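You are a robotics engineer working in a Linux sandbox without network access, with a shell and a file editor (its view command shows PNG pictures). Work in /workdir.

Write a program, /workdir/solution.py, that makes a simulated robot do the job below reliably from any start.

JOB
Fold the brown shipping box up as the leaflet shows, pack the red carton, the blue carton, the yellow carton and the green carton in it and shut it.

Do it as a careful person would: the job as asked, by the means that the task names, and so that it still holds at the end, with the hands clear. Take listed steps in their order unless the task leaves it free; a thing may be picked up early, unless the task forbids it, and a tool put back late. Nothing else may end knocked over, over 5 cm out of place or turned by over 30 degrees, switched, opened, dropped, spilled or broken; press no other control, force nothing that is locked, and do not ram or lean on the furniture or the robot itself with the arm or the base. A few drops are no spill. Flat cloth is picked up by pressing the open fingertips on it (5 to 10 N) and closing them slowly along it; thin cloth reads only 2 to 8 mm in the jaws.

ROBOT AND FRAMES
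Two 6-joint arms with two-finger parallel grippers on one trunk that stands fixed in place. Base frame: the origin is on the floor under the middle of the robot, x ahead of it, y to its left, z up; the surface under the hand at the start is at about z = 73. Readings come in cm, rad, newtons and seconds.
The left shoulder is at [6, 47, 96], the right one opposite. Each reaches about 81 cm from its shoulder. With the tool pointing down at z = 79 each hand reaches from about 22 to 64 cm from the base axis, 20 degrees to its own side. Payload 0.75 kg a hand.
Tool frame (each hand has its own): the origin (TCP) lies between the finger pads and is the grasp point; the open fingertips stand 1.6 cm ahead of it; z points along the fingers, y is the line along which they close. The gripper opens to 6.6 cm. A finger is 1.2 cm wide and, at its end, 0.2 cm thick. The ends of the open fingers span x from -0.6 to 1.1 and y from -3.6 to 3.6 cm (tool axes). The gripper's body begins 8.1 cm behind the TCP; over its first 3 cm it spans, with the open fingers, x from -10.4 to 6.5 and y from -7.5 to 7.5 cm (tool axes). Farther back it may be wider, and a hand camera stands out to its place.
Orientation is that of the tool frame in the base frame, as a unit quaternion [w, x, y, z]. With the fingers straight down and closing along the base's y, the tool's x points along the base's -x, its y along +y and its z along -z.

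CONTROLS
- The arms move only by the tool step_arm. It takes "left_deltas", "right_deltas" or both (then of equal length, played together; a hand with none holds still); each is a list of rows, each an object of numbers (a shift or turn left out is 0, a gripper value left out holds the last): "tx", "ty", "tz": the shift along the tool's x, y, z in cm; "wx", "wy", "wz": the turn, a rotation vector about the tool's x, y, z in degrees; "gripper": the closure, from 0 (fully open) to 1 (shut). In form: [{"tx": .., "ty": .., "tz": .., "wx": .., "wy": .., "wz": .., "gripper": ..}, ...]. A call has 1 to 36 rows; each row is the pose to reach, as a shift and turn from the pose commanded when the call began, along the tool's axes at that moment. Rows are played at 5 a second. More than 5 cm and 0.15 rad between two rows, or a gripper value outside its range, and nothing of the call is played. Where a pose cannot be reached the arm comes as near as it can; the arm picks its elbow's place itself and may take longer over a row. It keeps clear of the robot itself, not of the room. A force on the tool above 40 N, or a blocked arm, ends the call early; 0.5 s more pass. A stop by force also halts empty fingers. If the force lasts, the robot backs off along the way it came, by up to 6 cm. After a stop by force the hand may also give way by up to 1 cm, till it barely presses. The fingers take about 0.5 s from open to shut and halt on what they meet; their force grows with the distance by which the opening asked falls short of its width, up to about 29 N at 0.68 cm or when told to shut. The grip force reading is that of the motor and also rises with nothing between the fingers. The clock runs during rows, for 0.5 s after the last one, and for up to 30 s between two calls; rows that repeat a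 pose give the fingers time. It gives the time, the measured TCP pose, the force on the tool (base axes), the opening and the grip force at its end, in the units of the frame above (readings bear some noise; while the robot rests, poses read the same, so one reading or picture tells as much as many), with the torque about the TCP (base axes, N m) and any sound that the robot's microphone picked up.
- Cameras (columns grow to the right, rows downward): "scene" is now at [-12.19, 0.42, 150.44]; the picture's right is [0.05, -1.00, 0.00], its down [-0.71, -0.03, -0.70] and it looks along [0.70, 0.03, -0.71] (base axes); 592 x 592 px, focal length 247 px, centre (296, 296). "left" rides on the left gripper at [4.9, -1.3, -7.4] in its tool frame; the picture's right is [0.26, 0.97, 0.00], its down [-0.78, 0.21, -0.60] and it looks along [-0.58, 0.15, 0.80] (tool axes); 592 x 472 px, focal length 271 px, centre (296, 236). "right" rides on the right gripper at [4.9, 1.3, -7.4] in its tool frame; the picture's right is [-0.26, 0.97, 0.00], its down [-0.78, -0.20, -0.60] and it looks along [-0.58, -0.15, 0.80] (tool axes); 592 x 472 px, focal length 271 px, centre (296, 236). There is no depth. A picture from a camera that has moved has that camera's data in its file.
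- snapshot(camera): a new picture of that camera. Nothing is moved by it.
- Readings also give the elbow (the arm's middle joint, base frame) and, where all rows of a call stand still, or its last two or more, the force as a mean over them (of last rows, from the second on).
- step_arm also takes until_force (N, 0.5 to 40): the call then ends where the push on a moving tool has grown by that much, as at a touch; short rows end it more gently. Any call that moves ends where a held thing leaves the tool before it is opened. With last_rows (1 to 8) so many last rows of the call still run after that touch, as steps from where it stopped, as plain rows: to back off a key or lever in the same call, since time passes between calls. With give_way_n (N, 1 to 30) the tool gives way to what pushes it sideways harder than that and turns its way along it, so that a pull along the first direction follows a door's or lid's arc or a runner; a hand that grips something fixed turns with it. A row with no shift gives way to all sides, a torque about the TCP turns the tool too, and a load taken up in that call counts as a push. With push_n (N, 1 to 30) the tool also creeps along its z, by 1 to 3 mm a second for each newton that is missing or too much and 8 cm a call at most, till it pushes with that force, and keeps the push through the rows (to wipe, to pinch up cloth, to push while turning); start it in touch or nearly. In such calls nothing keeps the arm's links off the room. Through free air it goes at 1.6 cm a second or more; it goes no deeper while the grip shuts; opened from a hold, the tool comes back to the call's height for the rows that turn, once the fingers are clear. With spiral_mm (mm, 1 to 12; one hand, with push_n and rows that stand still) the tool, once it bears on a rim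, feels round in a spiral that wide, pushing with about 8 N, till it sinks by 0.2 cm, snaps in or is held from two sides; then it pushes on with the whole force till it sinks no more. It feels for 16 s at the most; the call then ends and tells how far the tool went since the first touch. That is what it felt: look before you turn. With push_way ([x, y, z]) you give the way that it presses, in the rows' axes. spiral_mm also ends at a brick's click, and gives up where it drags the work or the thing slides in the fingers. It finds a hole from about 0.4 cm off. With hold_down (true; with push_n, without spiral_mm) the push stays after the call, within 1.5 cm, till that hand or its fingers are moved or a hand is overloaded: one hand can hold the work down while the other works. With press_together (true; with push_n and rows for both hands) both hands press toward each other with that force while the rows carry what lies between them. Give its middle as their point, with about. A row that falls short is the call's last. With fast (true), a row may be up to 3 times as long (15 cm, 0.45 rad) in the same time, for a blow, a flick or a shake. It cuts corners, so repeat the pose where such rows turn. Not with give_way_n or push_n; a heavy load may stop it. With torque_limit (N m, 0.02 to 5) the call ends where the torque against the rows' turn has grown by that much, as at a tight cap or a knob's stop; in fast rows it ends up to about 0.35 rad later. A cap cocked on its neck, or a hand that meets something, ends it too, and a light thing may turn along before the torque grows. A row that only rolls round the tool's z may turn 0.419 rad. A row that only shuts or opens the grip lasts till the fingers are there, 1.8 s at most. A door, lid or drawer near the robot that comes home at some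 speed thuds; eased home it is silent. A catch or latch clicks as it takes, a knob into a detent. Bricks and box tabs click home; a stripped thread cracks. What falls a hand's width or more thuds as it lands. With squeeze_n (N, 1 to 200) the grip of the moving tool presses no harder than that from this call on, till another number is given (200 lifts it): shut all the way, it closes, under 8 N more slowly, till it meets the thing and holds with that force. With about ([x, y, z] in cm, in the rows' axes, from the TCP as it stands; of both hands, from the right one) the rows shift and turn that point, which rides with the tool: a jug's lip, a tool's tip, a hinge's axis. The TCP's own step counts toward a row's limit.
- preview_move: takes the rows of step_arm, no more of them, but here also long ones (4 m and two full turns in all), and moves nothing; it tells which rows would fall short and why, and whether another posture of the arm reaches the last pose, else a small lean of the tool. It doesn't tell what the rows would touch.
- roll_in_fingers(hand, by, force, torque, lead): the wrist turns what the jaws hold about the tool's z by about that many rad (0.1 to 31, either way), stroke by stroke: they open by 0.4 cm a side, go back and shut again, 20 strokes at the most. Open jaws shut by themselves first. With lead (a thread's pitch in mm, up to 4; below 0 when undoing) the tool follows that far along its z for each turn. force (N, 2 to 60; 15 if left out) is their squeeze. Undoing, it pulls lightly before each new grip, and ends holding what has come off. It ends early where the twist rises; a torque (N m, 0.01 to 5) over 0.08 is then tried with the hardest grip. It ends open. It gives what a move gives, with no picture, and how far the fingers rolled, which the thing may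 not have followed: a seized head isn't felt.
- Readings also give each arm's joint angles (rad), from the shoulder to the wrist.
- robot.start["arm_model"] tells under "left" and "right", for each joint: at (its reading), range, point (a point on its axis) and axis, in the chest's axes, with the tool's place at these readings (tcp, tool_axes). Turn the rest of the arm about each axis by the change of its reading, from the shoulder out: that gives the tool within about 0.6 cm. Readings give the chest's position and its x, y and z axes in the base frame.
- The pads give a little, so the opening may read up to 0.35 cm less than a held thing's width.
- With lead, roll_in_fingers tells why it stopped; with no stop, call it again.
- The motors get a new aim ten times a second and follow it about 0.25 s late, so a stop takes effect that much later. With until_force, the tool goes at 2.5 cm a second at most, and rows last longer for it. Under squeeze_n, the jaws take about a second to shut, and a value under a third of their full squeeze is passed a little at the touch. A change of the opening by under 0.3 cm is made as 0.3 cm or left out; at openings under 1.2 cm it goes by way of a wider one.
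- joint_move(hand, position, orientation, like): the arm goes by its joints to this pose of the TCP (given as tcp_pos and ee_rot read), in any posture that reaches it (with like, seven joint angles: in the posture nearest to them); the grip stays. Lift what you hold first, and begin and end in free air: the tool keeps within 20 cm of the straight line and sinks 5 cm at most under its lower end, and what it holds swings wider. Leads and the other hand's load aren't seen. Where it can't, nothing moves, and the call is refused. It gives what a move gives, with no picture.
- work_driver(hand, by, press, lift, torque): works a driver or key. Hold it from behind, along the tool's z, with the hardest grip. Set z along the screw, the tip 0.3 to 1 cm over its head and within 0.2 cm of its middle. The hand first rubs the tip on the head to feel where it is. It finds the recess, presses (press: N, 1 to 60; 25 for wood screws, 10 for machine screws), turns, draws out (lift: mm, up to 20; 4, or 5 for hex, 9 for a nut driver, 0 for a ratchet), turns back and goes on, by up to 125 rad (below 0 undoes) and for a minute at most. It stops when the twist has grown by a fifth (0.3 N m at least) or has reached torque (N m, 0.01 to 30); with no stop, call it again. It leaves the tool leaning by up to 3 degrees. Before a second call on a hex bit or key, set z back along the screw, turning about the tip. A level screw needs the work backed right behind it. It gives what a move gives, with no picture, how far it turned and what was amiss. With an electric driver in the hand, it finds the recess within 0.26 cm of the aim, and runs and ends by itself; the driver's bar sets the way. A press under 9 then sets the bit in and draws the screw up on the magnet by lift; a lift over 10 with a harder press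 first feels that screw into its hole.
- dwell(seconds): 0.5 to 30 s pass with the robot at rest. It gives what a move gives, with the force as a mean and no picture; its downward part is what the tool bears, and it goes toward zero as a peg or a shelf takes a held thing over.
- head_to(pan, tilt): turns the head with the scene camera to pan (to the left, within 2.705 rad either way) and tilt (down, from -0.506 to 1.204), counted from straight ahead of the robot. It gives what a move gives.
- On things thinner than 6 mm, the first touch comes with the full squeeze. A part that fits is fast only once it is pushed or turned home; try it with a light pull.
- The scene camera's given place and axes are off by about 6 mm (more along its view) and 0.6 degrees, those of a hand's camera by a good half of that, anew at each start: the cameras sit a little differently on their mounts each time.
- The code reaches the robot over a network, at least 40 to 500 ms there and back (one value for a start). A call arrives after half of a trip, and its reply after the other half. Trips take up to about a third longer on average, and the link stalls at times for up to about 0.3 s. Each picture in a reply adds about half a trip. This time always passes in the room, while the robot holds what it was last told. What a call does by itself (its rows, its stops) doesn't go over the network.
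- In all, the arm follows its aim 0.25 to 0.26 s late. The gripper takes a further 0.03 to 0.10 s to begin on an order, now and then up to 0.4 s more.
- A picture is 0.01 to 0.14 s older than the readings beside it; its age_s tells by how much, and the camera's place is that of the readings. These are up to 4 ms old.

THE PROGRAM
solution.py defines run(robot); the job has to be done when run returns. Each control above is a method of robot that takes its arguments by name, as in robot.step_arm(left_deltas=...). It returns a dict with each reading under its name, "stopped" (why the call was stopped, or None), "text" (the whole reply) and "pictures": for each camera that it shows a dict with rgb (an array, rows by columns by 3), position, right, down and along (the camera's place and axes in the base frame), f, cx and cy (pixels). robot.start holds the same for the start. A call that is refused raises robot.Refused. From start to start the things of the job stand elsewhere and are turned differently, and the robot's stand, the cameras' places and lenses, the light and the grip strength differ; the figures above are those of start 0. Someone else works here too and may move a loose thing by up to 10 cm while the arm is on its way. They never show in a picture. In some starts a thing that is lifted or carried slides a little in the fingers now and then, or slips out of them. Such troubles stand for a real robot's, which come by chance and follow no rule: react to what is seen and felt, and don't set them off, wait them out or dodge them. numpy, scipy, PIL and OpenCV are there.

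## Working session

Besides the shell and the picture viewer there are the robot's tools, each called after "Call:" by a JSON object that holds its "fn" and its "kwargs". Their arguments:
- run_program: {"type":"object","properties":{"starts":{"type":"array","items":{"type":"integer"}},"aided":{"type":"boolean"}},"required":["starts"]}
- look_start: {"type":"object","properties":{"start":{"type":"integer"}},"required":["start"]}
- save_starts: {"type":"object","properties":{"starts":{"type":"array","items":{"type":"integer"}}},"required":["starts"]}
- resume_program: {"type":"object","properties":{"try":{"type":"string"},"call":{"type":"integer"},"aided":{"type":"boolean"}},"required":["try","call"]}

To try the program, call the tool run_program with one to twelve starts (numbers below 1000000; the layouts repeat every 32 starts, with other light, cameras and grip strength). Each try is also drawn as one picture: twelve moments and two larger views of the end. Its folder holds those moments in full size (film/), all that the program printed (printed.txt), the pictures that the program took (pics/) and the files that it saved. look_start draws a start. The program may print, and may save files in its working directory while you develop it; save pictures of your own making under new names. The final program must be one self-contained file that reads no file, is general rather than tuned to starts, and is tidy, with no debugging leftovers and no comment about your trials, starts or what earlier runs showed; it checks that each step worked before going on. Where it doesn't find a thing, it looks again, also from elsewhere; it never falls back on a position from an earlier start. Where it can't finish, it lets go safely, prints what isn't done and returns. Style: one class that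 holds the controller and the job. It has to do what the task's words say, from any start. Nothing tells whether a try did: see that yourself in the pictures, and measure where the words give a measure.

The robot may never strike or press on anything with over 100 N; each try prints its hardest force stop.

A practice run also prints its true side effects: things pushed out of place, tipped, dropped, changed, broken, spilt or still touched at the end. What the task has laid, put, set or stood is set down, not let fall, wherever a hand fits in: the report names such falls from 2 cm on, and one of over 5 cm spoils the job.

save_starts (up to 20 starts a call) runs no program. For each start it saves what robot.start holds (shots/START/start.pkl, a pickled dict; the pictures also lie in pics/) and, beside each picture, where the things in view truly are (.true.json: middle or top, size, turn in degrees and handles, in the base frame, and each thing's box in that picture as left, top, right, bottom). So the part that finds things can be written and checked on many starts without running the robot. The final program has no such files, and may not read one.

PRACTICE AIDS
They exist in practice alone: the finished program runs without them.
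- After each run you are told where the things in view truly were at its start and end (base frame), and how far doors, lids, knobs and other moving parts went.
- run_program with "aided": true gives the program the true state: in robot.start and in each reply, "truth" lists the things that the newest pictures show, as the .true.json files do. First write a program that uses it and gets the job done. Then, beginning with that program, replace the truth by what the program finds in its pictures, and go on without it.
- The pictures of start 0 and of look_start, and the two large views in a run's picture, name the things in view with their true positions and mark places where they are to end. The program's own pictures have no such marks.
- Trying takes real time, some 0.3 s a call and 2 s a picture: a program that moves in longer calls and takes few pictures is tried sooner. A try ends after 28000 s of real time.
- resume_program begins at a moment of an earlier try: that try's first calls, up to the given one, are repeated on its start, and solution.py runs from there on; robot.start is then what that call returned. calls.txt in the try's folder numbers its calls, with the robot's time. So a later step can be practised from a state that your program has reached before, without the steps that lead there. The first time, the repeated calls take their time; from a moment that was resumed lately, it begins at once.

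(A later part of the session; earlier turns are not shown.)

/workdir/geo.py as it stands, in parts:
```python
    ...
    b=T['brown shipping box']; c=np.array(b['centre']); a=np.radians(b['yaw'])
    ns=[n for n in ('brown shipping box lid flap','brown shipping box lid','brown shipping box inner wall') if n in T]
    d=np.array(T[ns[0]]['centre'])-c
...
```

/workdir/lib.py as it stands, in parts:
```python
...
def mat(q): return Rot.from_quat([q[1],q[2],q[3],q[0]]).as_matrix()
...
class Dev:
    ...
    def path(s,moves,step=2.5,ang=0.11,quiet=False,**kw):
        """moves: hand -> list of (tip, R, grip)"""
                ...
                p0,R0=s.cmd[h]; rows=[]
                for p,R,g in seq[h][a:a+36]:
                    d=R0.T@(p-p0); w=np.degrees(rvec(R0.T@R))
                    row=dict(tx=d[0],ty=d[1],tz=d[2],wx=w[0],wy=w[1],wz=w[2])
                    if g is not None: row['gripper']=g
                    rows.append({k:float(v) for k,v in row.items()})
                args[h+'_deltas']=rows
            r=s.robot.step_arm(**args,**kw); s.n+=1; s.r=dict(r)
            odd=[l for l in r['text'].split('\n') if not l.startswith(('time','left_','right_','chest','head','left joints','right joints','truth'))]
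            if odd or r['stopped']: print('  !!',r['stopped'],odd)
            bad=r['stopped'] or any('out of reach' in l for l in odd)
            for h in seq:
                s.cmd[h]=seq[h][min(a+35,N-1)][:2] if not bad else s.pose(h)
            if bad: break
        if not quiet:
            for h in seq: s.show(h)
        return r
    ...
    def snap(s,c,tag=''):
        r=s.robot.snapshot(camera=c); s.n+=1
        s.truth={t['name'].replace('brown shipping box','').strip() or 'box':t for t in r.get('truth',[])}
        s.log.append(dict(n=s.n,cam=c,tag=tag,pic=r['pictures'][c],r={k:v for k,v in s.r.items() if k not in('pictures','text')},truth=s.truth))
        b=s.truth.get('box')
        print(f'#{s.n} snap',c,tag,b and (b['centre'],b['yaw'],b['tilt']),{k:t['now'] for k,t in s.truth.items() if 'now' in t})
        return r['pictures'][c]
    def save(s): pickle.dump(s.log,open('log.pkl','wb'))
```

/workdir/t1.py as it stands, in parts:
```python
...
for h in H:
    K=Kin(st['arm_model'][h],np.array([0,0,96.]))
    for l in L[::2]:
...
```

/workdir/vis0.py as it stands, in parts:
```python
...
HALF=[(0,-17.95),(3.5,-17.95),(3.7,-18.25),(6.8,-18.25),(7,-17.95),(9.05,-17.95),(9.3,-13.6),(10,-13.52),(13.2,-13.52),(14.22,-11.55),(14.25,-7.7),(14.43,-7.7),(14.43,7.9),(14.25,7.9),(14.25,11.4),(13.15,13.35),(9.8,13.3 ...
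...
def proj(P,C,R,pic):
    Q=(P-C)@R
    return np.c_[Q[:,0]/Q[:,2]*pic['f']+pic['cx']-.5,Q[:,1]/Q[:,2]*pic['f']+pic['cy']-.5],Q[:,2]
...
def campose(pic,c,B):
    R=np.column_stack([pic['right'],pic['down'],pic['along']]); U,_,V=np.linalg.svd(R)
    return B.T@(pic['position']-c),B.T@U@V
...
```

```bash
cd /workdir; cat > t5.py <<'E'
from vis0 import *
from PIL import Image
ims=[]
for s in (0,1,12):
  L=pickle.load(open(f'runs/005_start{s}/log.pkl','rb'))
  for h in H:
    A=np.array([l['pic']['rgb'] for l in L if l['cam']==h]); m=np.percentile(A,75,axis=0).astype(np.uint8)
    r=L[0]['r'] if h=='left' else L[-2]['r']; P=[l for l in L if l['cam']==h][0]; r=P['r'];P=P['pic']
    R=mat(r[h+'_ee_rot']);p=np.array(r[h+'_tcp_pos']); C,Rc=campose(P,p,R)
    im=cv2.resize(m[130:280,150:450],None,fx=3,fy=3,interpolation=cv2.INTER_CUBIC); im=(255*(im/255.)**.6).astype(np.uint8)
    u,_=proj(np.array([[x,y,1.6] for x in(-.6,.6) for y in(-3.3,3.3,-3.5,3.5)]),C,Rc,P)
    for a in u: cv2.circle(im,(int((a[0]+.5-150)*3),int((a[1]+.5-130)*3)),3,(255,0,0),-1)
    ims.append(im)
Image.fromarray(np.vstack([np.hstack(ims[i:i+2]) for i in(0,2,4)])).save('pics/a.png')
E
python3 t5.py
```

```text
(no output)
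```

View /workdir/pics/a.png

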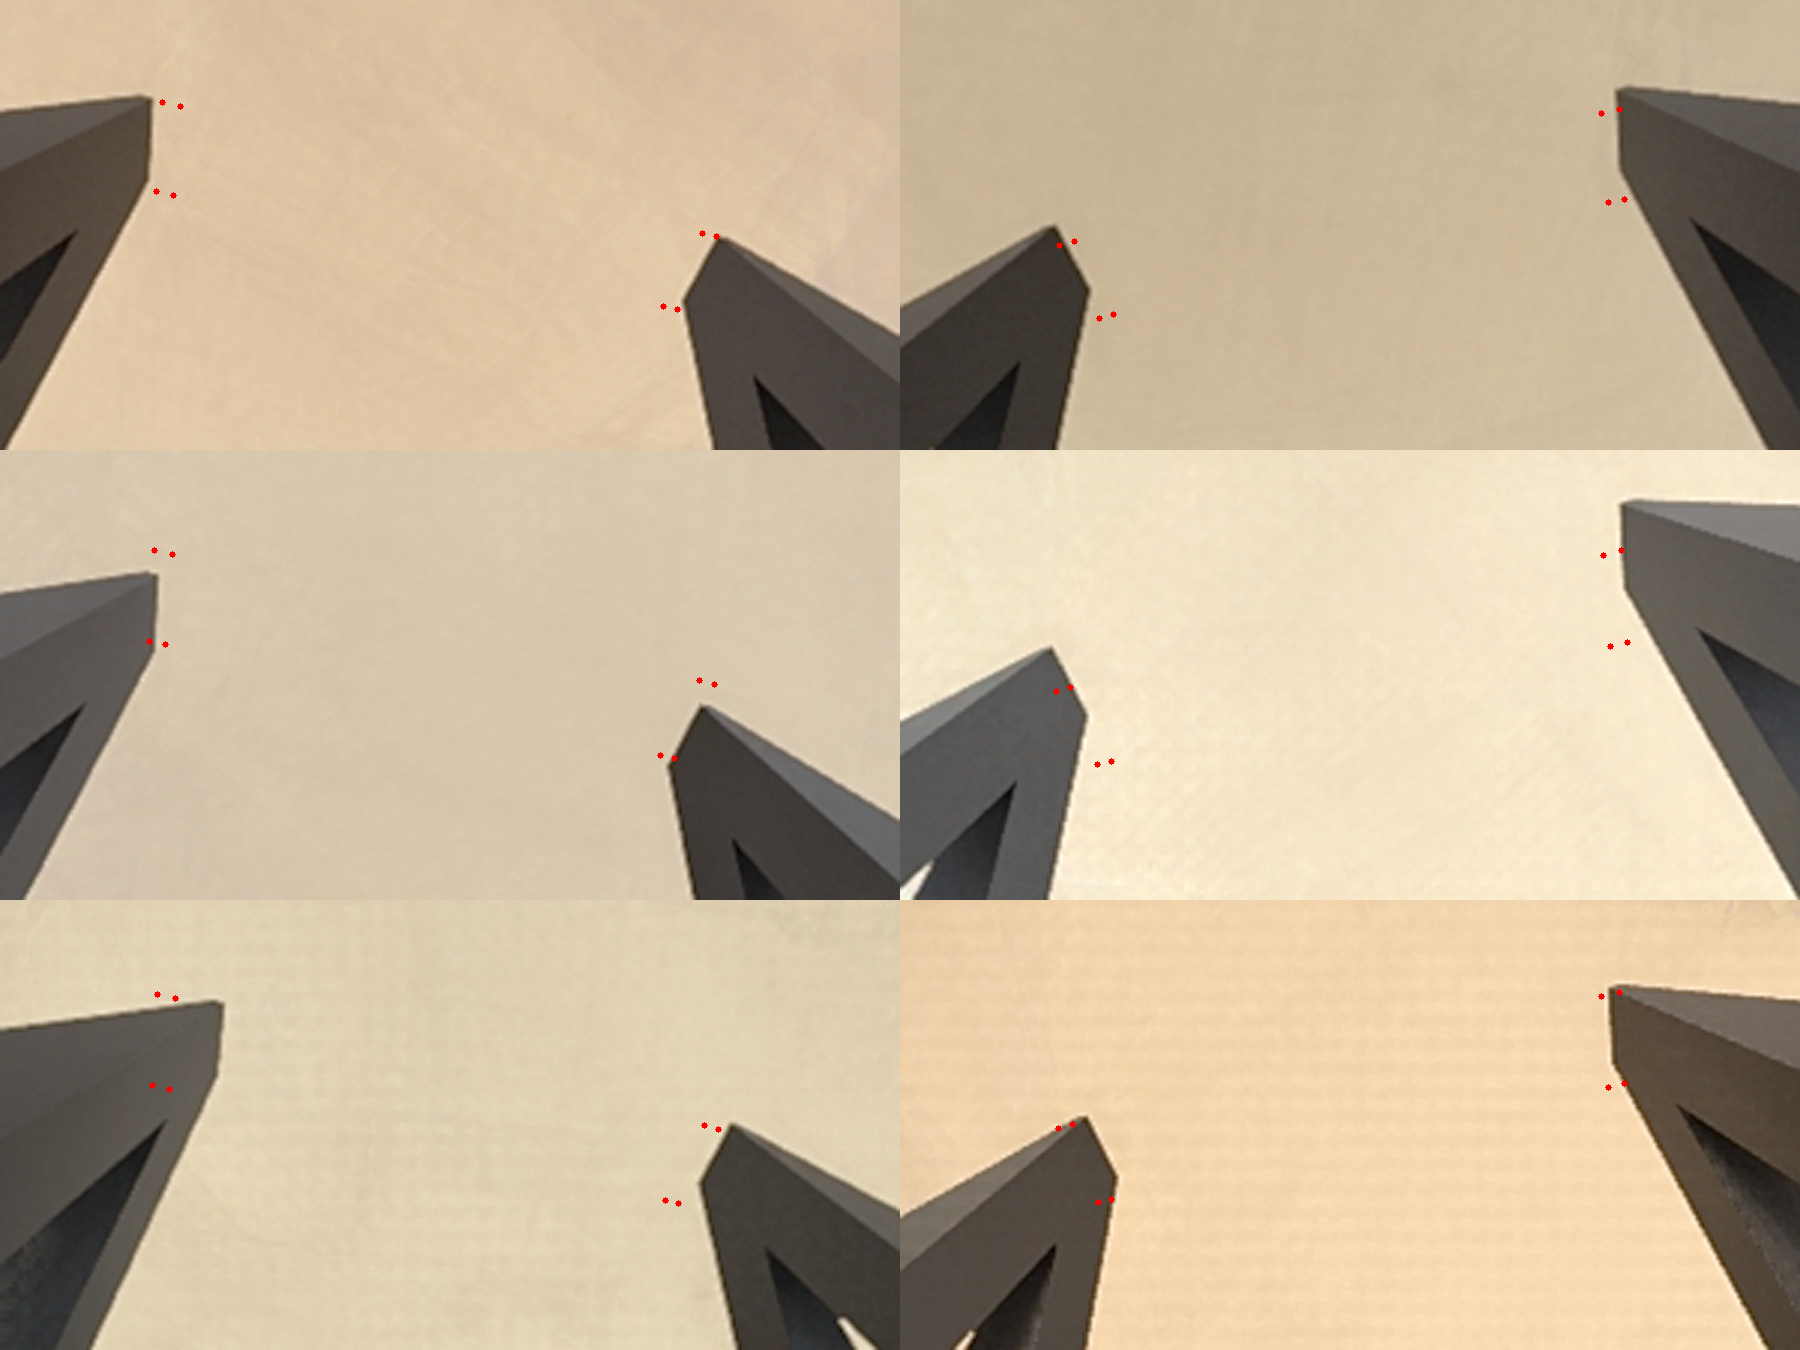

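```bash
cd /workdir
cat > core.py <<'E'
import numpy as np
from scipy.spatial.transform import Rotation

HANDS = ("left", "right")
X, Y, Z = np.eye(3)
DOWN = np.diag([-1.0, 1.0, -1.0])
JOINTS = [0, 1, 3, 4, 5, 6]
TIP = 1.6
JAW = 6.6
LEAD_UP = np.array([3, 10, 9, 4, 2, 4]) / 1000
LEAD_DOWN = np.array([-3, -28, -7, -4, -5, -4]) / 1000


def unit(v):
    v = np.asarray(v, float)
    return v / np.linalg.norm(v)


def turn(vector):
    angle = np.sqrt(vector @ vector)
    if angle < 1e-12:
        return np.eye(3)
    x, y, z = vector / angle
    k = np.array([[0, -z, y], [z, 0, -x], [-y, x, 0]])
    return np.eye(3) + np.sin(angle) * k + (1 - np.cos(angle)) * (k @ k)


def rot(axis, degrees):
    return turn(unit(axis) * np.radians(degrees))


def rotvec(matrix):
    return Rotation.from_matrix(matrix).as_rotvec()


def frame(z, y):
    z = unit(z)
    y = unit(y - z * (np.asarray(y) @ z))
    return np.column_stack([np.cross(y, z), y, z])


class Failure(Exception):
    pass


class Core:
    def __init__(self, robot):
        self.robot = robot
        self.reading = robot.start
        self.model = {h: self.arm_model(h) for h in HANDS}
        self.offset = {h: np.zeros(6) for h in HANDS}
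        self.sent = {h: self.read_pose(h) for h in HANDS}
        self.aim = {h: self.joints(h) for h in HANDS}
        self.slip = {h: np.zeros(6) for h in HANDS}
        self.trim = {h: np.zeros(6) for h in HANDS}
        self.gap = {h: self.width(h) for h in HANDS}

    def arm_model(self, hand):
        m = self.robot.start["arm_model"][hand]
        chest = np.array(self.robot.start["chest position"])
        u, _, v = np.linalg.svd(np.array(m["tool_axes"]).T)
        return dict(
            at=np.array(m["at"])[JOINTS], range=np.array(m["range"])[JOINTS],
            point=np.array(m["point"])[JOINTS] + chest,
            axis=np.array([unit(m["axis"][j]) for j in JOINTS]),
            tip=np.array(m["tcp"]) + chest + TIP * (u @ v)[:, 2], tool=u @ v)

    def forward(self, hand, q, jacobian=False):
        m = self.model[hand]
        r, t, axes, points = np.eye(3), np.zeros(3), [], []
        for axis, point, angle in zip(m["axis"], m["point"], q - m["at"]):
            axes.append(r @ axis)
            points.append(r @ point + t)
            r = r @ turn(axis * angle)
            t = points[-1] - r @ point
        tip = r @ m["tip"] + t
        if not jacobian:
            return tip, r @ m["tool"]
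        axes = np.array(axes)
        return tip, r @ m["tool"], np.vstack([np.cross(axes, tip - np.array(points)).T, axes.T])

    def inverse(self, hand, tip, tool, q):
        low, high = (self.model[hand]["range"] + self.offset[hand][:, None] + [0.04, -0.04]).T
        low[2] = 0.25
        weight = np.array([1, 1, 1, 10, 10, 10])
        for _ in range(40):
            p, r, jac = self.forward(hand, q, True)
            error = np.r_[tip - p, rotvec(tool @ r.T)] * weight
            if np.linalg.norm(error) < 0.005:
                break
            jac = jac * weight[:, None]
            step = np.linalg.solve(jac.T @ jac + 0.1 * np.eye(6), jac.T @ error)
            q = np.clip(q + step * min(1, 0.4 / abs(step).max()), low, high)
        return q, np.linalg.norm(error)

    def read_pose(self, hand):
        w, x, y, z = self.reading[hand + "_ee_rot"]
        return np.array(self.reading[hand + "_tcp_pos"]), Rotation.from_quat([x, y, z, w]).as_matrix()

    def joints(self, hand):
        return np.array(self.reading[hand + "_joint angles"])[JOINTS]

    def width(self, hand):
        return self.reading[hand + "_gripper_width"]

    def force(self, hand):
        return np.array(self.reading[hand + "_contact_force"])

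    def pose(self, hand):
        return self.forward(hand, self.joints(hand) + self.offset[hand])

    def aimed(self, hand):
        return self.forward(hand, self.aim[hand] + self.offset[hand])

    def plan(self, goals, step, swing):
        """goals: hand -> [(tip, tool, gap)]; gives hand -> [(motor angles, gap)], one for each row."""
        last = {h: (*self.aimed(h), self.gap[h]) for h in goals}
        q = {h: self.aim[h] + self.offset[h] for h in goals}
        rows = {h: [] for h in goals}
        for k in range(max(map(len, goals.values()))):
            goal = {}
            for h, way in goals.items():
                w = way[min(k, len(way) - 1)]
                goal[h] = (np.asarray(w[0], float), w[1], last[h][2] if len(w) < 3 or w[2] is None else w[2])
            count = max(max(np.linalg.norm(goal[h][0] - last[h][0]) / step,
                            np.linalg.norm(rotvec(last[h][1].T @ goal[h][1])) / swing) for h in goals)
            count = max(1, int(np.ceil(count - 1e-3)))
            for h in goals:
                (p0, r0, g0), (p1, r1, g1) = last[h], goal[h]
                for u in np.arange(1, count + 1) / count:
                    q[h], error = self.inverse(h, p0 + u * (p1 - p0), r0 @ turn(u * rotvec(r0.T @ r1)), q[h])
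                    if error > 0.4:
                        raise Failure(f"the {h} hand cannot reach {np.round(p0 + u * (p1 - p0), 1)} {q[h]}")
                    rows[h].append((q[h] - self.offset[h], g0 + u * (g1 - g0)))
            last = goal
        return rows

    def play(self, rows, lead=1.0, **options):
        total = len(next(iter(rows.values())))
        poses = {}
        for h, way in rows.items():
            poses[h] = []
            for q, gap in way:
                self.slip[h] = np.clip(self.slip[h] + (q - self.aim[h]) / 0.002, -1, 1)
                self.aim[h] = q
                push = (LEAD_UP + LEAD_DOWN) / 2 + lead * self.slip[h] * (LEAD_UP - LEAD_DOWN) / 2
                tip, tool = self.forward(h, q + push + self.trim[h])
                poses[h].append((tip - TIP * tool[:, 2], tool, gap))
        for first in range(0, total, 36):
            deltas = {}
            for h in rows:
                p0, r0 = self.sent[h]
                deltas[h + "_deltas"] = []
                for p, r, gap in poses[h][first:first + 36]:
                    values = np.r_[r0.T @ (p - p0), np.degrees(rotvec(r0.T @ r)), np.clip(1 - gap / JAW, 0, 1)]
                    deltas[h + "_deltas"].append(dict(zip(("tx", "ty", "tz", "wx", "wy", "wz", "gripper"), map(float, values))))
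                self.sent[h], self.gap[h] = (p, r), gap
            self.reading = self.robot.step_arm(**deltas, **options)
            self.after_call(rows)
            if self.reading["stopped"] or "out of reach" in self.reading["text"]:
                for h in rows:
                    self.sent[h], self.aim[h] = self.read_pose(h), self.joints(h)
                return False
        return True

    def after_call(self, rows):
        pass

    def move(self, goals, step=2.2, swing=0.1, **options):
        return self.play(self.plan(goals, step, swing), **options)

    def go(self, hand, tip, tool=None, gap=None, **options):
        return self.move({hand: [(tip, self.aimed(hand)[1] if tool is None else tool, gap)]}, **options)
E
cat > dev.py <<'E'
import pickle, numpy as np
from core import *
np.set_printoptions(precision=2,suppress=True,linewidth=170)
SHORT={'right side':'sR','left side':'sL','right front ear':'feR','left front ear':'feL','right back ear':'beR','left back ear':'beL','front wall':'fw','wall top':'wt','inner wall':'iw','back wall':'bw','lid':'lid','lid flap':'flap','right lid wing':'wR','left lid wing':'wL'}
class DevMix:
    n=0; verbose=True
    def dev_init(s):
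        s.log=[]; s.truth={}; s.take(s.robot.start); s.out=[]
    def take(s,r):
        s.truth={}
        for t in r.get('truth',[]) or []:
            s.truth[t['name'].replace('brown shipping box','').strip() or 'box']=t
    def tstr(s):
        b=s.truth.get('box')
        return (f"{b['centre']} {b['yaw']} t{b['tilt']} " if b else '')+' '.join(f"{v}={s.truth[k]['now']:.0f}" for k,v in SHORT.items() if k in s.truth and abs(s.truth[k]['now'])>=1)
    def after_call(s,rows):
        s.n+=1; r=s.reading; s.take(r)
        odd=[l for l in r['text'].split('\n') if not l.startswith(('time','left_','right_','chest','head','left joints','right joints','truth'))]
        if odd or r['stopped']: print('  !!',r['stopped'],odd)
        if s.verbose:
            o=f"#{s.n}"
            for h in rows:
                p,R=s.pose(h); c,C=s.aimed(h)
                o+=f" {h[0].upper()}{s.B.T@(p-s.c)} e{s.B.T@(p-c)} F{(s.B.T@s.force(h)).round(0)} w{s.width(h):.1f}"
            print(o,'|',s.tstr())
    def snap(s,c,tag=''):
        r=s.robot.snapshot(camera=c); s.n+=1; s.take(r)
        s.log.append(dict(n=s.n,cam=c,tag=tag,pic=r['pictures'][c],r={k:v for k,v in s.reading.items() if k not in('pictures','text','arm_model')},truth=s.truth))
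        if s.verbose: print(f'#{s.n} snap',c,tag,s.tstr())
        return r['pictures'][c]
    def save(s): pickle.dump(s.log,open('log.pkl','wb'))
    def from_truth(s):
        b=s.truth['box']; s.B=rot(Z,b['yaw']); s.c=np.array([*b['centre'][:2],73.])
    def W(s,*p): return s.c+s.B@np.array(p,float)
class Dev(DevMix,Core):
    def __init__(s,robot):
        Core.__init__(s,robot); s.dev_init()
CAL0={'left':np.radians([1.22,0.7,-0.68,-4.81,1.65,-4.27]),'right':np.radians([-1.29,0.18,-0.91,3.15,1.67,-2.62])}
E
cat > solution.py <<'E'
import sys; sys.path.insert(0,'/workdir')
from dev import *
def run(robot):
    d=Dev(robot); d.offset=CAL0; d.from_truth(); W=d.W; B=d.B
    try:
        Rr=frame([0.2,0.4,-1],np.array([-.8,.6,0])*-1 if 0 else np.array([-0.89,0.45,0]))
        Rl=frame(B@[-.25,0.0,-1],B@X)
        o=-Rl[:,1]*3.3
        d.move({'right':[(W(2,9,5),Rr,4)],'left':[(W(16.5,-5,5)+o,Rl,6.6)]})
        d.snap('scene')
        for z in (1,0.3,0,-.4): d.go('right',W(2,9,z),step=.5)
        for z in (1,0.5,0.2,0,-.2): d.go('left',W(15.5,-5,z)+o,step=.5)
        d.snap('left')
        for x in (14.8,14.5,14.2,13.9): d.go('left',W(x,-5,-0.1)+o,step=.15)
        d.snap('left')
        for a in (5,10,20,30,45,60):
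            d.go('left',W(9.65+4.2*np.cos(np.radians(a)),-5,4.6*np.sin(np.radians(a))-.1)+o,step=.2)
        d.snap('left'); d.snap('scene')
    finally: d.save()
E
```

```text
(no output)
```

Call:
{"fn": "run_program", "kwargs": {"starts": [0], "aided": true}}

```text
start 0: the program ran to its end; ended at 34 s after 25 calls; force stops 0; side effects: spares parcel back is still touched; picture: runs/006_start0/film.png
truly, at the start (base frame, cm): brown shipping box middle [43.1, 3.1, 73.1], turned 161.0 degrees; red carton middle [51.0, 33.5, 74.2], turned -124.0 degrees; brown shipping box inside top [43.1, 3.0, 73.3], turned 161.0 degrees; blue carton middle [40.9, 43.4, 74.2], turned 110.0 degrees; yellow carton middle [37.6, -35.3, 73.9], turned 110.0 degrees; green carton middle [61.9, -40.6, 74.1], turned -74.0 degrees; brown shipping box lid middle [36.3, -16.4, 73.1], turned to 0.0 degrees (shut 90.0, open 0.0); brown shipping box back wall middle [39.6, -6.9, 73.1], turned to -0.0 degrees (shut 90.0, open 0.0); brown shipping box left lid wing middle [46.6, -20.3, 73.1], turned to 0.0 degrees (shut 90.0, open 0.0); brown shipping box right front ear middle [35.3, 17.2, 73.1], turned to -0.0 degrees (shut 90.0, open 0.0); brown shipping box lid flap middle [33.1, -25.4, 73.1], turned to 0.0 degrees (shut 90.0, open 0.0); brown shipping box left back ear middle [51.0, -10.8, 73.1], turned to 0.0 degrees (shut 90.0, open 0.0); brown shipping box right lid wing middle [25.8, -13.0, 73.1], turned to 0.0 degrees (shut 90.0, open 0.0); brown shipping box wall top middle [47.5, 15.7, 73.1], turned to -0.0 degrees (shut 90.0, open 0.0); brown shipping box front wall middle [46.6, 13.1, 73.1], turned to -0.0 degrees (shut 90.0, open 0.0); brown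 shipping box inner wall middle [48.4, 18.2, 73.1], turned to -0.0 degrees (shut 90.0, open 0.0)
truly, at the end (base frame, cm): brown shipping box middle [44.1, 3.6, 73.2], turned 159.0 degrees; red carton middle [51.0, 33.5, 74.2], turned -124.0 degrees; brown shipping box inside top [44.0, 3.5, 73.3], turned 159.0 degrees; blue carton middle [40.9, 43.4, 74.2], turned 110.0 degrees; yellow carton middle [37.6, -35.3, 73.9], turned 110.0 degrees; green carton middle [61.9, -40.6, 74.1], turned -74.0 degrees; brown shipping box back wall middle [40.3, -6.3, 73.1], turned to 0.1 degrees (shut 90.0, open 0.0); brown shipping box right side middle [32.8, 7.9, 73.2], turned to 0.8 degrees (shut 90.0, open 0.0); brown shipping box right front ear middle [36.6, 17.9, 73.2], turned to -0.0 degrees (shut 90.0, open 0.0); brown shipping box right back ear middle [29.1, -2.0, 73.2], turned to 0.9 degrees (shut 90.0, open 0.0); brown shipping box lid middle [36.8, -15.7, 73.2], turned to -0.0 degrees (shut 90.0, open 0.0); brown shipping box front wall middle [47.8, 13.5, 73.2], turned to -0.3 degrees (shut 90.0, open 0.0); brown shipping box right lid wing middle [26.3, -12.1, 73.2], turned to 0.0 degrees (shut 90.0, open 0.0); brown shipping box left back ear middle [51.6, -10.5, 73.2], turned to 0.8 degrees (shut 90.0, open 0.0); brown shipping box wall top middle [48.8, 16.1, 73.2], turned to -0.0 degrees (shut 90.0, open 0.0); brown shipping box inner wall middle [49.7, 18.6, 73.2], turned to -0.0 degrees (shut 90.0, open 0.0)
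truly, parts that move: brown shipping box lid turns from 90 (shut) to 0 (open) degrees: 0 at the start, 0 to 0 on the way, -0 at the end; brown shipping box back wall turns from 90 (shut) to 0 (open) degrees: -0 at the start, -0 to 4 on the way, 0.1 at the end; brown shipping box left lid wing turns from 90 (shut) to 0 (open) degrees: 0 at the start, 0 to 0 on the way, 0 at the end; brown shipping box right front ear turns from 90 (shut) to 0 (open) degrees: -0 at the start, -0 to -0 on the way, -0 at the end; brown shipping box lid flap turns from 90 (shut) to 0 (open) degrees: 0 at the start, 0 to 0 on the way, 0 at the end; brown shipping box left back ear turns from 90 (shut) to 0 (open) degrees: 0 at the start, 0 to 3.7 on the way, 0.8 at the end; brown shipping box right lid wing turns from 90 (shut) to 0 (open) degrees: 0 at the start, 0 to 0 on the way, 0 at the end; brown shipping box wall top turns from 90 (shut) to 0 (open) degrees: -0 at the start, -0 to -0 on the way, -0 at the end
#1 R[2.06 9.09 5.2 ] e[0.05 0.09 0.2 ] F[-1. -1.  2.] w4.0 L[13.21 -5.01  6.  ] e[-0.09 -0.01  0.2 ] F[-1. -0.  2.] w6.6 | [43.1, 3.1, 73.1] 161.0 t0 
#2 snap scene  [43.1, 3.1, 73.1] 161.0 t0 
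#3 R[2.1  9.07 1.12] e[0.1  0.06 0.13] F[1. 5. 3.] w4.0 | [43.1, 3.1, 73.1] 161.0 t0 
#4 R[2.05 8.91 0.67] e[ 0.05 -0.09  0.37] F[2. 5. 5.] w4.0 | [43.2, 3.2, 73.1] 161.0 t0 
#5 R[1.95 8.67 0.67] e[-0.05 -0.33  0.67] F[3. 6. 9.] w4.0 | [43.3, 3.4, 73.1] 161.0 t0 
#6 R[1.86 8.45 0.68] e[-0.14 -0.55  1.08] F[ 2.  8. 12.] w4.0 | [43.4, 3.5, 73.1] 161.0 t0 
#7 L[12.14 -5.04  2.01] e[-0.16 -0.04  0.21] F[ 4. -2.  2.] w6.6 | [43.5, 3.6, 73.1] 161.0 t0 
#8 L[12.04 -4.97  1.66] e[-0.26  0.03  0.36] F[ 3. -2.  3.] w6.6 | [43.5, 3.6, 73.1] 161.0 t0 
#9 L[12.04 -5.06  1.29] e[-0.26 -0.05  0.29] F[ 4. -3.  2.] w6.6 | [43.5, 3.7, 73.1] 161.0 t0 
#10 L[11.99 -5.01  1.05] e[-0.31 -0.01  0.25] F[ 3. -3.  2.] w6.6 | [43.5, 3.7, 73.1] 161.0 t0 
#11 L[11.99 -5.01  0.85] e[-0.31 -0.01  0.25] F[ 3. -2.  3.] w6.6 | [43.6, 3.7, 73.1] 161.0 t0 
#12 snap left  [43.6, 3.7, 73.1] 161.0 t0 
#13 L[11.51 -5.05  0.9 ] e[-0.09 -0.05  0.2 ] F[ 5. -3.  3.] w6.6 | [43.6, 3.7, 73.1] 161.0 t0 
#14 L[11.27 -4.95  0.91] e[-0.02  0.05  0.21] F[ 5. -4.  2.] w6.6 | [43.6, 3.7, 73.1] 161.0 t0 
#15 L[11.18 -4.95  0.82] e[0.18 0.05 0.12] F[ 8. -4.  3.] w6.6 | [43.7, 3.7, 73.1] 161.0 t0 
#16 L[10.97 -5.09  0.79] e[ 0.27 -0.09  0.09] F[11. -4.  4.] w6.6 | [43.8, 3.7, 73.1] 160.0 t0 
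#17 snap left  [43.8, 3.7, 73.1] 160.0 t0 
#18 L[10.79 -5.15  0.93] e[ 0.16 -0.15 -0.18] F[ 3. -2. -4.] w6.6 | [44.0, 3.6, 73.2] 160.0 t0 
#19 L[10.75 -5.23  1.21] e[ 0.16 -0.23 -0.29] F[ 3. -1. -4.] w6.6 | [44.0, 3.6, 73.3] 160.0 t1 sR=1 beR=1 beL=1 bw=1
#20 L[10.7  -5.22  1.88] e[ 0.3  -0.22 -0.39] F[ 2. -0. -6.] w6.6 | [44.0, 3.6, 73.7] 159.0 t4 sR=3 beR=4 beL=4 bw=4
#21 L[ 9.99 -5.03  3.17] e[-0.1  -0.03  0.17] F[ 0. -0. -4.] w6.6 | [44.1, 3.6, 73.2] 159.0 t0 
#22 L[ 9.34 -5.02  4.06] e[-0.08 -0.02  0.11] F[ 0.  0. -3.] w6.6 | [44.1, 3.6, 73.2] 159.0 t0 
#23 L[ 8.54 -5.01  4.79] e[-0.01 -0.01  0.11] F[ 1. -2. -3.] w6.6 | [44.1, 3.6, 73.2] 159.0 t0 
#24 snap left  [44.1, 3.6, 73.2] 159.0 t0 
#25 snap scene  [44.1, 3.6, 73.2] 159.0 t0
```

```bash
cd /workdir; cat > solution.py <<'E'
import sys; sys.path.insert(0,'/workdir')
from dev import *
def run(robot):
    d=Dev(robot); d.offset=CAL0; d.from_truth(); W=d.W; B=d.B
    try:
        Rr=frame(B@[0,-.5,-1],-B@X)
        Rl=frame(B@[-.15,0.25,-1],B@X)
        o=-Rl[:,1]*3.3
        d.move({'right':[(W(3,5,5),Rr,6)],'left':[(W(16.5,-5,5)+o,Rl,6.6)]})
        d.go('right',W(3,5,.6),step=1)
        d.go('right',W(3,5.4,-.5),step=.3)
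        d.snap('scene'); d.from_truth()
        d.go('left',W(15.5,-5,-.2)+o,step=1)
        d.go('left',W(14.0,-5,-0.2)+o,step=.3)
        d.snap('left')
        def arc(a,r,dz=0): return W(9.65+r*np.cos(np.radians(a)),-5,r*np.sin(np.radians(a))+dz)+o
        for a in (5,10,15,20,30,45,60):
            d.go('left',arc(a,4.3,-.2-a/60),step=.2)
        d.snap('left'); d.snap('scene')
    finally: d.save()
E
```

```text
(no output)
```

Call:
{"fn": "run_program", "kwargs": {"starts": [0], "aided": true}}

```text
start 0: the program ran to its end; ended at 24 s after 16 calls; force stops 0; side effects: spares parcel is still touched; picture: runs/007_start0/film.png
truly, at the start (base frame, cm): brown shipping box middle [43.1, 3.1, 73.1], turned 161.0 degrees; red carton middle [51.0, 33.5, 74.2], turned -124.0 degrees; brown shipping box inside top [43.1, 3.0, 73.3], turned 161.0 degrees; blue carton middle [40.9, 43.4, 74.2], turned 110.0 degrees; yellow carton middle [37.6, -35.3, 73.9], turned 110.0 degrees; green carton middle [61.9, -40.6, 74.1], turned -74.0 degrees; brown shipping box lid middle [36.3, -16.4, 73.1], turned to 0.0 degrees (shut 90.0, open 0.0); brown shipping box back wall middle [39.6, -6.9, 73.1], turned to -0.0 degrees (shut 90.0, open 0.0); brown shipping box left lid wing middle [46.6, -20.3, 73.1], turned to 0.0 degrees (shut 90.0, open 0.0); brown shipping box right front ear middle [35.3, 17.2, 73.1], turned to -0.0 degrees (shut 90.0, open 0.0); brown shipping box lid flap middle [33.1, -25.4, 73.1], turned to 0.0 degrees (shut 90.0, open 0.0); brown shipping box left back ear middle [51.0, -10.8, 73.1], turned to 0.0 degrees (shut 90.0, open 0.0); brown shipping box right lid wing middle [25.8, -13.0, 73.1], turned to 0.0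 degrees (shut 90.0, open 0.0); brown shipping box wall top middle [47.5, 15.7, 73.1], turned to -0.0 degrees (shut 90.0, open 0.0); brown shipping box front wall middle [46.6, 13.1, 73.1], turned to -0.0 degrees (shut 90.0, open 0.0); brown shipping box inner wall middle [48.4, 18.2, 73.1], turned to -0.0 degrees (shut 90.0, open 0.0)
truly, at the end (base frame, cm): brown shipping box middle [43.7, 2.9, 73.1], turned 160.0 degrees; red carton middle [51.0, 33.5, 74.2], turned -124.0 degrees; brown shipping box inside top [43.6, 2.8, 73.3], turned 160.0 degrees; blue carton middle [40.9, 43.4, 74.2], turned 110.0 degrees; yellow carton middle [37.6, -35.3, 73.9], turned 110.0 degrees; green carton middle [61.9, -40.6, 74.1], turned -74.0 degrees; brown shipping box back wall middle [40.0, -7.0, 73.1], turned to 0.1 degrees (shut 90.0, open 0.0); brown shipping box right side middle [32.4, 7.2, 73.2], turned to 1.1 degrees (shut 90.0, open 0.0); brown shipping box right front ear middle [36.1, 17.2, 73.2], turned to 0.0 degrees (shut 90.0, open 0.0); brown shipping box right back ear middle [28.7, -2.7, 73.2], turned to 0.0 degrees (shut 90.0, open 0.0); brown shipping box front wall middle [47.4, 12.9, 73.2], turned to 0.0 degrees (shut 90.0, open 0.0); brown shipping box wall top middle [48.3, 15.4, 73.2], turned to -0.0 degrees (shut 90.0, open 0.0); brown shipping box inner wall middle [49.3, 17.9, 73.2], turned to -0.0 degrees (shut 90.0, open 0.0); brown shipping box lid middle [36.5, -16.4, 73.2], turned to -0.0 degrees (shut 90.0, open 0.0); brown shipping box left side middle [55.0, -1.3, 73.2], turned to 0.0 degrees (shut 90.0, open 0.0); brown shipping box right lid wing middle [26.0, -12.8, 73.2], turned to 0.0 degrees (shut 90.0, open 0.0)
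truly, parts that move: brown shipping box lid turns from 90 (shut) to 0 (open) degrees: 0 at the start, -0.1 to 0 on the way, -0 at the end; brown shipping box back wall turns from 90 (shut) to 0 (open) degrees: -0 at the start, -0 to 0.1 on the way, 0.1 at the end; brown shipping box left lid wing turns from 90 (shut) to 0 (open) degrees: 0 at the start, 0 to 0 on the way, 0 at the end; brown shipping box right front ear turns from 90 (shut) to 0 (open) degrees: -0 at the start, -0 to -0 on the way, 0 at the end; brown shipping box lid flap turns from 90 (shut) to 0 (open) degrees: 0 at the start, 0 to 0 on the way, 0 at the end; brown shipping box left back ear turns from 90 (shut) to 0 (open) degrees: 0 at the start, 0 to 0 on the way, 0 at the end; brown shipping box right lid wing turns from 90 (shut) to 0 (open) degrees: 0 at the start, 0 to 0 on the way, 0 at the end; brown shipping box wall top turns from 90 (shut) to 0 (open) degrees: -0 at the start, -0 to -0 on the way, -0 at the end
#1 R[2.93 5.08 5.2 ] e[-0.07  0.08  0.2 ] F[1. 6. 2.] w6.0 L[13.09 -5.1   5.64] e[-0.14  0.02  0.17] F[-1. -0.  2.] w6.6 | [43.1, 3.1, 73.1] 161.0 t0 
#2 R[3.01 4.96 0.94] e[ 0.01 -0.04  0.34] F[1. 6. 4.] w6.0 | [43.1, 3.1, 73.1] 161.0 t0 
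#3 R[2.98 5.02 0.31] e[-0.02 -0.38  0.81] F[ 2.  2. 10.] w6.0 | [43.2, 3.2, 73.1] 161.0 t0 
#4 snap scene  [43.2, 3.2, 73.1] 161.0 t0 
#5 L[12.13 -5.13  0.51] e[-0.1  -0.02  0.25] F[ 6. -4.  6.] w6.6 | [43.2, 3.2, 73.1] 161.0 t0 
#6 L[11.22 -4.96  0.54] e[0.48 0.16 0.28] F[14. -6. 11.] w6.6 | [43.4, 3.1, 73.1] 160.0 t0 
#7 snap left  [43.4, 3.1, 73.1] 160.0 t0 
#8 L[10.92 -5.06  0.68] e[0.25 0.06 0.13] F[ 5. -0. -2.] w6.6 | [43.6, 3.0, 73.1] 160.0 t0 sR=1
#9 L[10.65 -5.06  1.07] e[0.03 0.05 0.23] F[ 1.  1. -3.] w6.6 | [43.7, 2.9, 73.1] 160.0 t0 sR=1
#10 L[10.43 -5.2   1.33] e[-0.11 -0.09  0.21] F[-0.  0. -4.] w6.6 | [43.7, 2.9, 73.1] 160.0 t0 sR=1
#11 L[10.36 -5.13  1.48] e[-0.06 -0.02  0.08] F[ 1.  0. -3.] w6.6 | [43.7, 2.9, 73.1] 160.0 t0 sR=1
#12 L[10.05 -5.1   1.99] e[-0.06  0.01  0.08] F[ 1. -1. -4.] w6.6 | [43.7, 2.9, 73.1] 160.0 t0 sR=1
#13 L[ 9.37 -5.12  2.68] e[-0.05 -0.    0.13] F[ 1.  0. -2.] w6.6 | [43.7, 2.9, 73.1] 160.0 t0 sR=1
#14 L[ 8.46 -5.13  3.21] e[-0.08 -0.01  0.22] F[ 5. -3.  2.] w6.6 | [43.7, 2.9, 73.1] 160.0 t0 sR=1
#15 snap left  [43.7, 2.9, 73.1] 160.0 t0 sR=1
#16 snap scene  [43.7, 2.9, 73.1] 160.0 t0 sR=1
```

```bash
cd /workdir; cat > solution.py <<'E'
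import sys; sys.path.insert(0,'/workdir')
from dev import *
def run(robot):
    d=Dev(robot); d.offset=CAL0; d.from_truth(); W=d.W; B=d.B
    try:
        d.verbose=False
        Rr=frame(B@[0,-.6,-1],-B@X)
        d.move({'right':[(W(3,6.5,5),Rr,6)],'left':[(W(15,-6,9),frame(-Z,-B@X),6.6)]})
        d.go('right',W(3,6.5,.6),step=1)
        d.go('right',W(3,7.3,-1.5),step=.3)
        for beta,push in ((0,1.0),(20,1.0),(35,1.0),(50,1.0)):
            Rl=frame(B@[-np.tan(np.radians(beta)),0,-1],-B@X); o=Rl[:,1]*3.3
            d.verbose=False
            d.go('left',W(16,-6,3)+o,Rl); d.snap('scene'); d.from_truth()
            d.go('left',W(15.5,-6,-.2)+o,step=1)
            print('beta',beta,push); d.verbose=True
            d.go('left',W(14.4-push,-6,-0.2)+o,step=.3)
            for z in (0,.2,.4,.7,1.1,1.6):
                d.go('left',W(14.4-push-z*.3,-6,z)+o,step=.1)
                if z==.4: d.snap('left')
            if d.truth['right side']['now']>10: break
            d.verbose=False
            d.go('left',W(14,-6,3)+o)
        d.snap('left'); d.snap('scene')
    finally: d.save()
E
```

```text
(no output)
```

Call:
{"fn": "run_program", "kwargs": {"starts": [0], "aided": true}}

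```text
start 0: the program ran to its end; ended at 78 s after 53 calls; force stops 0; side effects: spares parcel is still touched; picture: runs/008_start0/film.png
truly, at the start (base frame, cm): brown shipping box middle [43.1, 3.1, 73.1], turned 161.0 degrees; red carton middle [51.0, 33.5, 74.2], turned -124.0 degrees; brown shipping box inside top [43.1, 3.0, 73.3], turned 161.0 degrees; blue carton middle [40.9, 43.4, 74.2], turned 110.0 degrees; yellow carton middle [37.6, -35.3, 73.9], turned 110.0 degrees; green carton middle [61.9, -40.6, 74.1], turned -74.0 degrees; brown shipping box lid middle [36.3, -16.4, 73.1], turned to 0.0 degrees (shut 90.0, open 0.0); brown shipping box back wall middle [39.6, -6.9, 73.1], turned to -0.0 degrees (shut 90.0, open 0.0); brown shipping box left lid wing middle [46.6, -20.3, 73.1], turned to 0.0 degrees (shut 90.0, open 0.0); brown shipping box right front ear middle [35.3, 17.2, 73.1], turned to -0.0 degrees (shut 90.0, open 0.0); brown shipping box lid flap middle [33.1, -25.4, 73.1], turned to 0.0 degrees (shut 90.0, open 0.0); brown shipping box left back ear middle [51.0, -10.8, 73.1], turned to 0.0 degrees (shut 90.0, open 0.0); brown shipping box right lid wing middle [25.8, -13.0, 73.1], turned to 0.0 degrees (shut 90.0, open 0.0); brown shipping box wall top middle [47.5, 15.7, 73.1], turned to -0.0 degrees (shut 90.0, open 0.0); brown shipping box front wall middle [46.6, 13.1, 73.1], turned to -0.0 degrees (shut 90.0, open 0.0); brown shipping box inner wall middle [48.4, 18.2, 73.1], turned to -0.0 degrees (shut 90.0, open 0.0)
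truly, at the end (base frame, cm): brown shipping box middle [45.7, 1.3, 73.1], turned 151.0 degrees; red carton middle [51.0, 33.5, 74.2], turned -124.0 degrees; brown shipping box inside top [45.7, 1.2, 73.3], turned 151.0 degrees; yellow carton middle [37.6, -35.3, 73.9], turned 110.0 degrees; green carton middle [61.9, -40.6, 74.1], turned -74.0 degrees; brown shipping box back wall middle [40.6, -7.9, 73.1], turned to 0.1 degrees (shut 90.0, open 0.0); brown shipping box right side middle [35.2, 7.2, 73.1], turned to 0.1 degrees (shut 90.0, open 0.0); brown shipping box right front ear middle [40.5, 16.6, 73.2], turned to 0.1 degrees (shut 90.0, open 0.0); brown shipping box right back ear middle [30.1, -2.0, 73.2], turned to 0.2 degrees (shut 90.0, open 0.0); brown shipping box lid middle [35.7, -16.7, 73.2], turned to -0.1 degrees (shut 90.0, open 0.0); brown shipping box right lid wing middle [25.9, -11.5, 73.2], turned to 0.0 degrees (shut 90.0, open 0.0); brown shipping box left back ear middle [51.1, -13.8, 73.2], turned to 0.8 degrees (shut 90.0, open 0.0); brown shipping box front wall middle [50.9, 10.5, 73.2], turned to 0.1 degrees (shut 90.0, open 0.0); brown shipping box left side middle [56.3, -4.6, 73.2], turned to 0.1 degrees (shut 90.0, open 0.0); brown shipping box wall top middle [52.3, 12.9, 73.2], turned to -0.1 degrees (shut 90.0, open 0.0); brown shipping box inner wall middle [53.6, 15.3, 73.2], turned to -0.0 degrees (shut 90.0, open 0.0)
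truly, parts that move: brown shipping box lid turns from 90 (shut) to 0 (open) degrees: 0 at the start, -0.2 to 0 on the way, -0.1 at the end; brown shipping box back wall turns from 90 (shut) to 0 (open) degrees: -0 at the start, -0 to 0.6 on the way, 0.1 at the end; brown shipping box left lid wing turns from 90 (shut) to 0 (open) degrees: 0 at the start, 0 to 0 on the way, -0 at the end; brown shipping box right front ear turns from 90 (shut) to 0 (open) degrees: -0 at the start, -0 to 0.1 on the way, 0.1 at the end; brown shipping box lid flap turns from 90 (shut) to 0 (open) degrees: 0 at the start, 0 to 0 on the way, 0 at the end; brown shipping box left back ear turns from 90 (shut) to 0 (open) degrees: 0 at the start, 0 to 0.8 on the way, 0.8 at the end; brown shipping box right lid wing turns from 90 (shut) to 0 (open) degrees: 0 at the start, 0 to 0 on the way, 0 at the end; brown shipping box wall top turns from 90 (shut) to 0 (open) degrees: -0 at the start, -0.1 to -0 on the way, -0.1 at the end
] 160.0 t0 
#12 L[ 9.75 -5.96  0.78] e[-0.14  0.04  0.08] F[-0.  0. -4.] w6.6 | [43.6, 3.1, 73.1] 160.0 t0 
#13 L[ 9.79 -5.99  1.07] e[ 0.02  0.01 -0.03] F[ 1. -1. -4.] w6.6 | [43.6, 3.2, 73.1] 160.0 t0 
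#14 L[ 9.57 -5.97  1.6 ] e[-0.05  0.03 -0.  ] F[ 0.  0. -3.] w6.6 | [43.6, 3.2, 73.1] 160.0 t0 
beta 20 1.0
#19 L[10.89 -6.1   1.09] e[ 0.59 -0.04  0.17] F[18. -7. 14.] w6.6 | [44.1, 2.8, 73.1] 159.0 t0 
#20 L[10.8  -6.14  1.16] e[ 0.5  -0.08  0.03] F[ 8. -2. -2.] w6.6 | [44.2, 2.7, 73.1] 159.0 t0 
#21 L[10.7  -6.21  1.16] e[ 0.46 -0.16 -0.17] F[ 6. -1. -4.] w6.6 | [44.2, 2.7, 73.1] 159.0 t0 
#22 L[10.66 -6.21  1.25] e[ 0.48 -0.16 -0.28] F[ 9. -2. -4.] w6.6 | [44.3, 2.7, 73.1] 159.0 t0 sR=2
#23 snap left  [44.3, 2.7, 73.1] 159.0 t0 sR=2
#24 L[10.57 -6.16  1.41] e[ 0.48 -0.1  -0.42] F[ 5. -1. -5.] w6.6 | [44.3, 2.7, 73.1] 158.0 t0 sR=3
#25 L[10.5  -6.25  1.62] e[ 0.53 -0.19 -0.61] F[ 6. -2. -6.] w6.6 | [44.3, 2.7, 73.1] 158.0 t0 sR=6
#26 L[10.41 -6.25  1.98] e[ 0.59 -0.2  -0.75] F[ 8. -2. -6.] w6.6 | [44.4, 2.6, 73.2] 158.0 t1 sR=9
beta 35 1.0
#31 L[11.03 -5.86  2.  ] e[0.33 0.28 0.31] F[18. -7. 15.] w6.6 | [45.0, 2.1, 73.1] 156.0 t0 
#32 L[10.89 -6.    2.02] e[0.19 0.14 0.13] F[9. 0. 1.] w6.6 | [45.1, 2.1, 73.1] 156.0 t0 
#33 L[10.67 -6.08  2.1 ] e[0.03 0.06 0.  ] F[ 7. -2. -3.] w6.6 | [45.2, 2.0, 73.1] 155.0 t0 
#34 L[10.72 -6.1   2.13] e[ 0.14  0.04 -0.16] F[ 4. -0. -4.] w6.6 | [45.2, 2.0, 73.1] 155.0 t0 sR=2
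#35 snap left  [45.2, 2.0, 73.1] 155.0 t0 sR=2
#36 L[10.65 -6.03  2.42] e[ 0.16  0.11 -0.17] F[ 5.  1. -4.] w6.6 | [45.2, 2.0, 73.1] 155.0 t0 sR=4
#37 L[10.23 -6.07  3.21] e[-0.14  0.07  0.22] F[ 0. -1. -3.] w6.6 | [45.2, 2.0, 73.1] 155.0 t0 sR=1
#38 L[10.13 -6.2   3.63] e[-0.09 -0.06  0.14] F[ 1. -0. -4.] w6.6 | [45.2, 2.0, 73.1] 155.0 t0 sR=1
beta 50 1.0
#43 L[11.36 -6.04  2.72] e[0.07 0.19 0.4 ] F[12. -3.  9.] w6.6 | [45.7, 1.3, 73.1] 151.0 t0 
#44 L[11.31 -6.07  2.72] e[0.02 0.15 0.19] F[ 5. -0. -1.] w6.6 | [45.8, 1.3, 73.1] 151.0 t0 
#45 L[11.31 -6.14  2.75] e[0.08 0.08 0.02] F[ 4. -0. -2.] w6.6 | [45.8, 1.3, 73.1] 151.0 t0 
#46 L[11.26 -6.26  2.83] e[ 0.09 -0.04 -0.1 ] F[ 3. -1. -4.] w6.6 | [45.8, 1.3, 73.1] 151.0 t0 
#47 snap left  [45.8, 1.3, 73.1] 151.0 t0 
#48 L[10.93 -6.19  3.45] e[-0.15  0.03  0.22] F[ 1.  0. -2.] w6.6 | [45.8, 1.3, 73.1] 151.0 t0 
#49 L[10.69 -6.26  3.97] e[-0.27 -0.04  0.34] F[ 0. -1. -3.] w6.6 | [45.8, 1.3, 73.1] 151.0 t0 
#50 L[10.59 -6.3   4.31] e[-0.22 -0.08  0.18] F[ 1.  0. -3.] w6.6 | [45.8, 1.3, 73.1] 151.0 t0
```

```bash
cd /workdir; head -8 runs/008_start0/printed.txt; cat > solution.py <<'E'
import sys; sys.path.insert(0,'/workdir')
from dev import *
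def run(robot):
    d=Dev(robot); d.offset=CAL0; d.from_truth(); W=d.W; B=d.B
    try:
        d.verbose=False
        Rr=frame(B@[0,-.8,-1],-B@X)
        Rl=frame(B@[-.27,0,-1],B@X); o=-Rl[:,1]*3.3; y=-2
        d.move({'right':[(W(3,6.5,5),Rr,6)],'left':[(W(16,y,4)+o,Rl,6.6)]})
        d.go('right',W(3,6.5,.6),step=1)
        d.go('right',W(3,7.6,-1.8),step=.3)
        d.snap('scene'); d.from_truth()
        d.go('left',W(15.5,y,-.2)+o,step=1)
        d.verbose=True
        d.go('left',W(13.0,y,-0.2)+o,step=.3)
        def arc(a,r,dz=0): return W(9.65+r*np.cos(np.radians(a))-1.4,y,r*np.sin(np.radians(a))+dz)+o
        for a in (5,10,20,30,40,50): d.go('left',arc(a,4.6,0),step=.2)
        d.snap('left'); d.snap('scene')
        d.go('left',W(15.5,y,3.5)+o,step=.5)
        d.go('left',W(15.5,y,.1)+o,step=.5)
        for x,z in ((13,.3),(11,1.8),(9.5,3),(15,3),(15,1),(11,2),(8,3),(14,3),(14,2),(6.5,3),(12,3)):
            d.go('left',W(x,y,z)+o,step=.5)
        d.snap('left'); d.snap('scene')
    finally: d.save()
E
```

```text
beta 0 1.0
#7 L[10.14 -5.68  0.3 ] e[0.04 0.32 0.5 ] F[ 9. -2.  7.] w6.6 | [43.6, 3.1, 73.1] 160.0 t0 
#8 L[ 9.99 -5.94  0.32] e[-0.11  0.06  0.32] F[-3.  1. -3.] w6.6 | [43.6, 3.1, 73.1] 160.0 t0 
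#9 L[ 9.91 -5.95  0.37] e[-0.13  0.05  0.17] F[-0. -0. -2.] w6.6 | [43.6, 3.1, 73.1] 160.0 t0 
#10 L[ 9.93 -5.96  0.41] e[-0.05  0.04  0.01] F[ 1. -0. -3.] w6.6 | [43.6, 3.1, 73.1] 160.0 t0 
#11 snap left  [43.6, 3.1, 73.1] 160.0 t0 
#12 L[ 9.75 -5.96  0.78] e[-0.14  0.04  0.08] F[-0.  0. -4.] w6.6 | [43.6, 3.1, 73.1] 160.0 t0 
#13 L[ 9.79 -5.99  1.07] e[ 0.02  0.01 -0.03] F[ 1. -1. -4.] w6.6 | [43.6, 3.2, 73.1] 160.0 t0 
```

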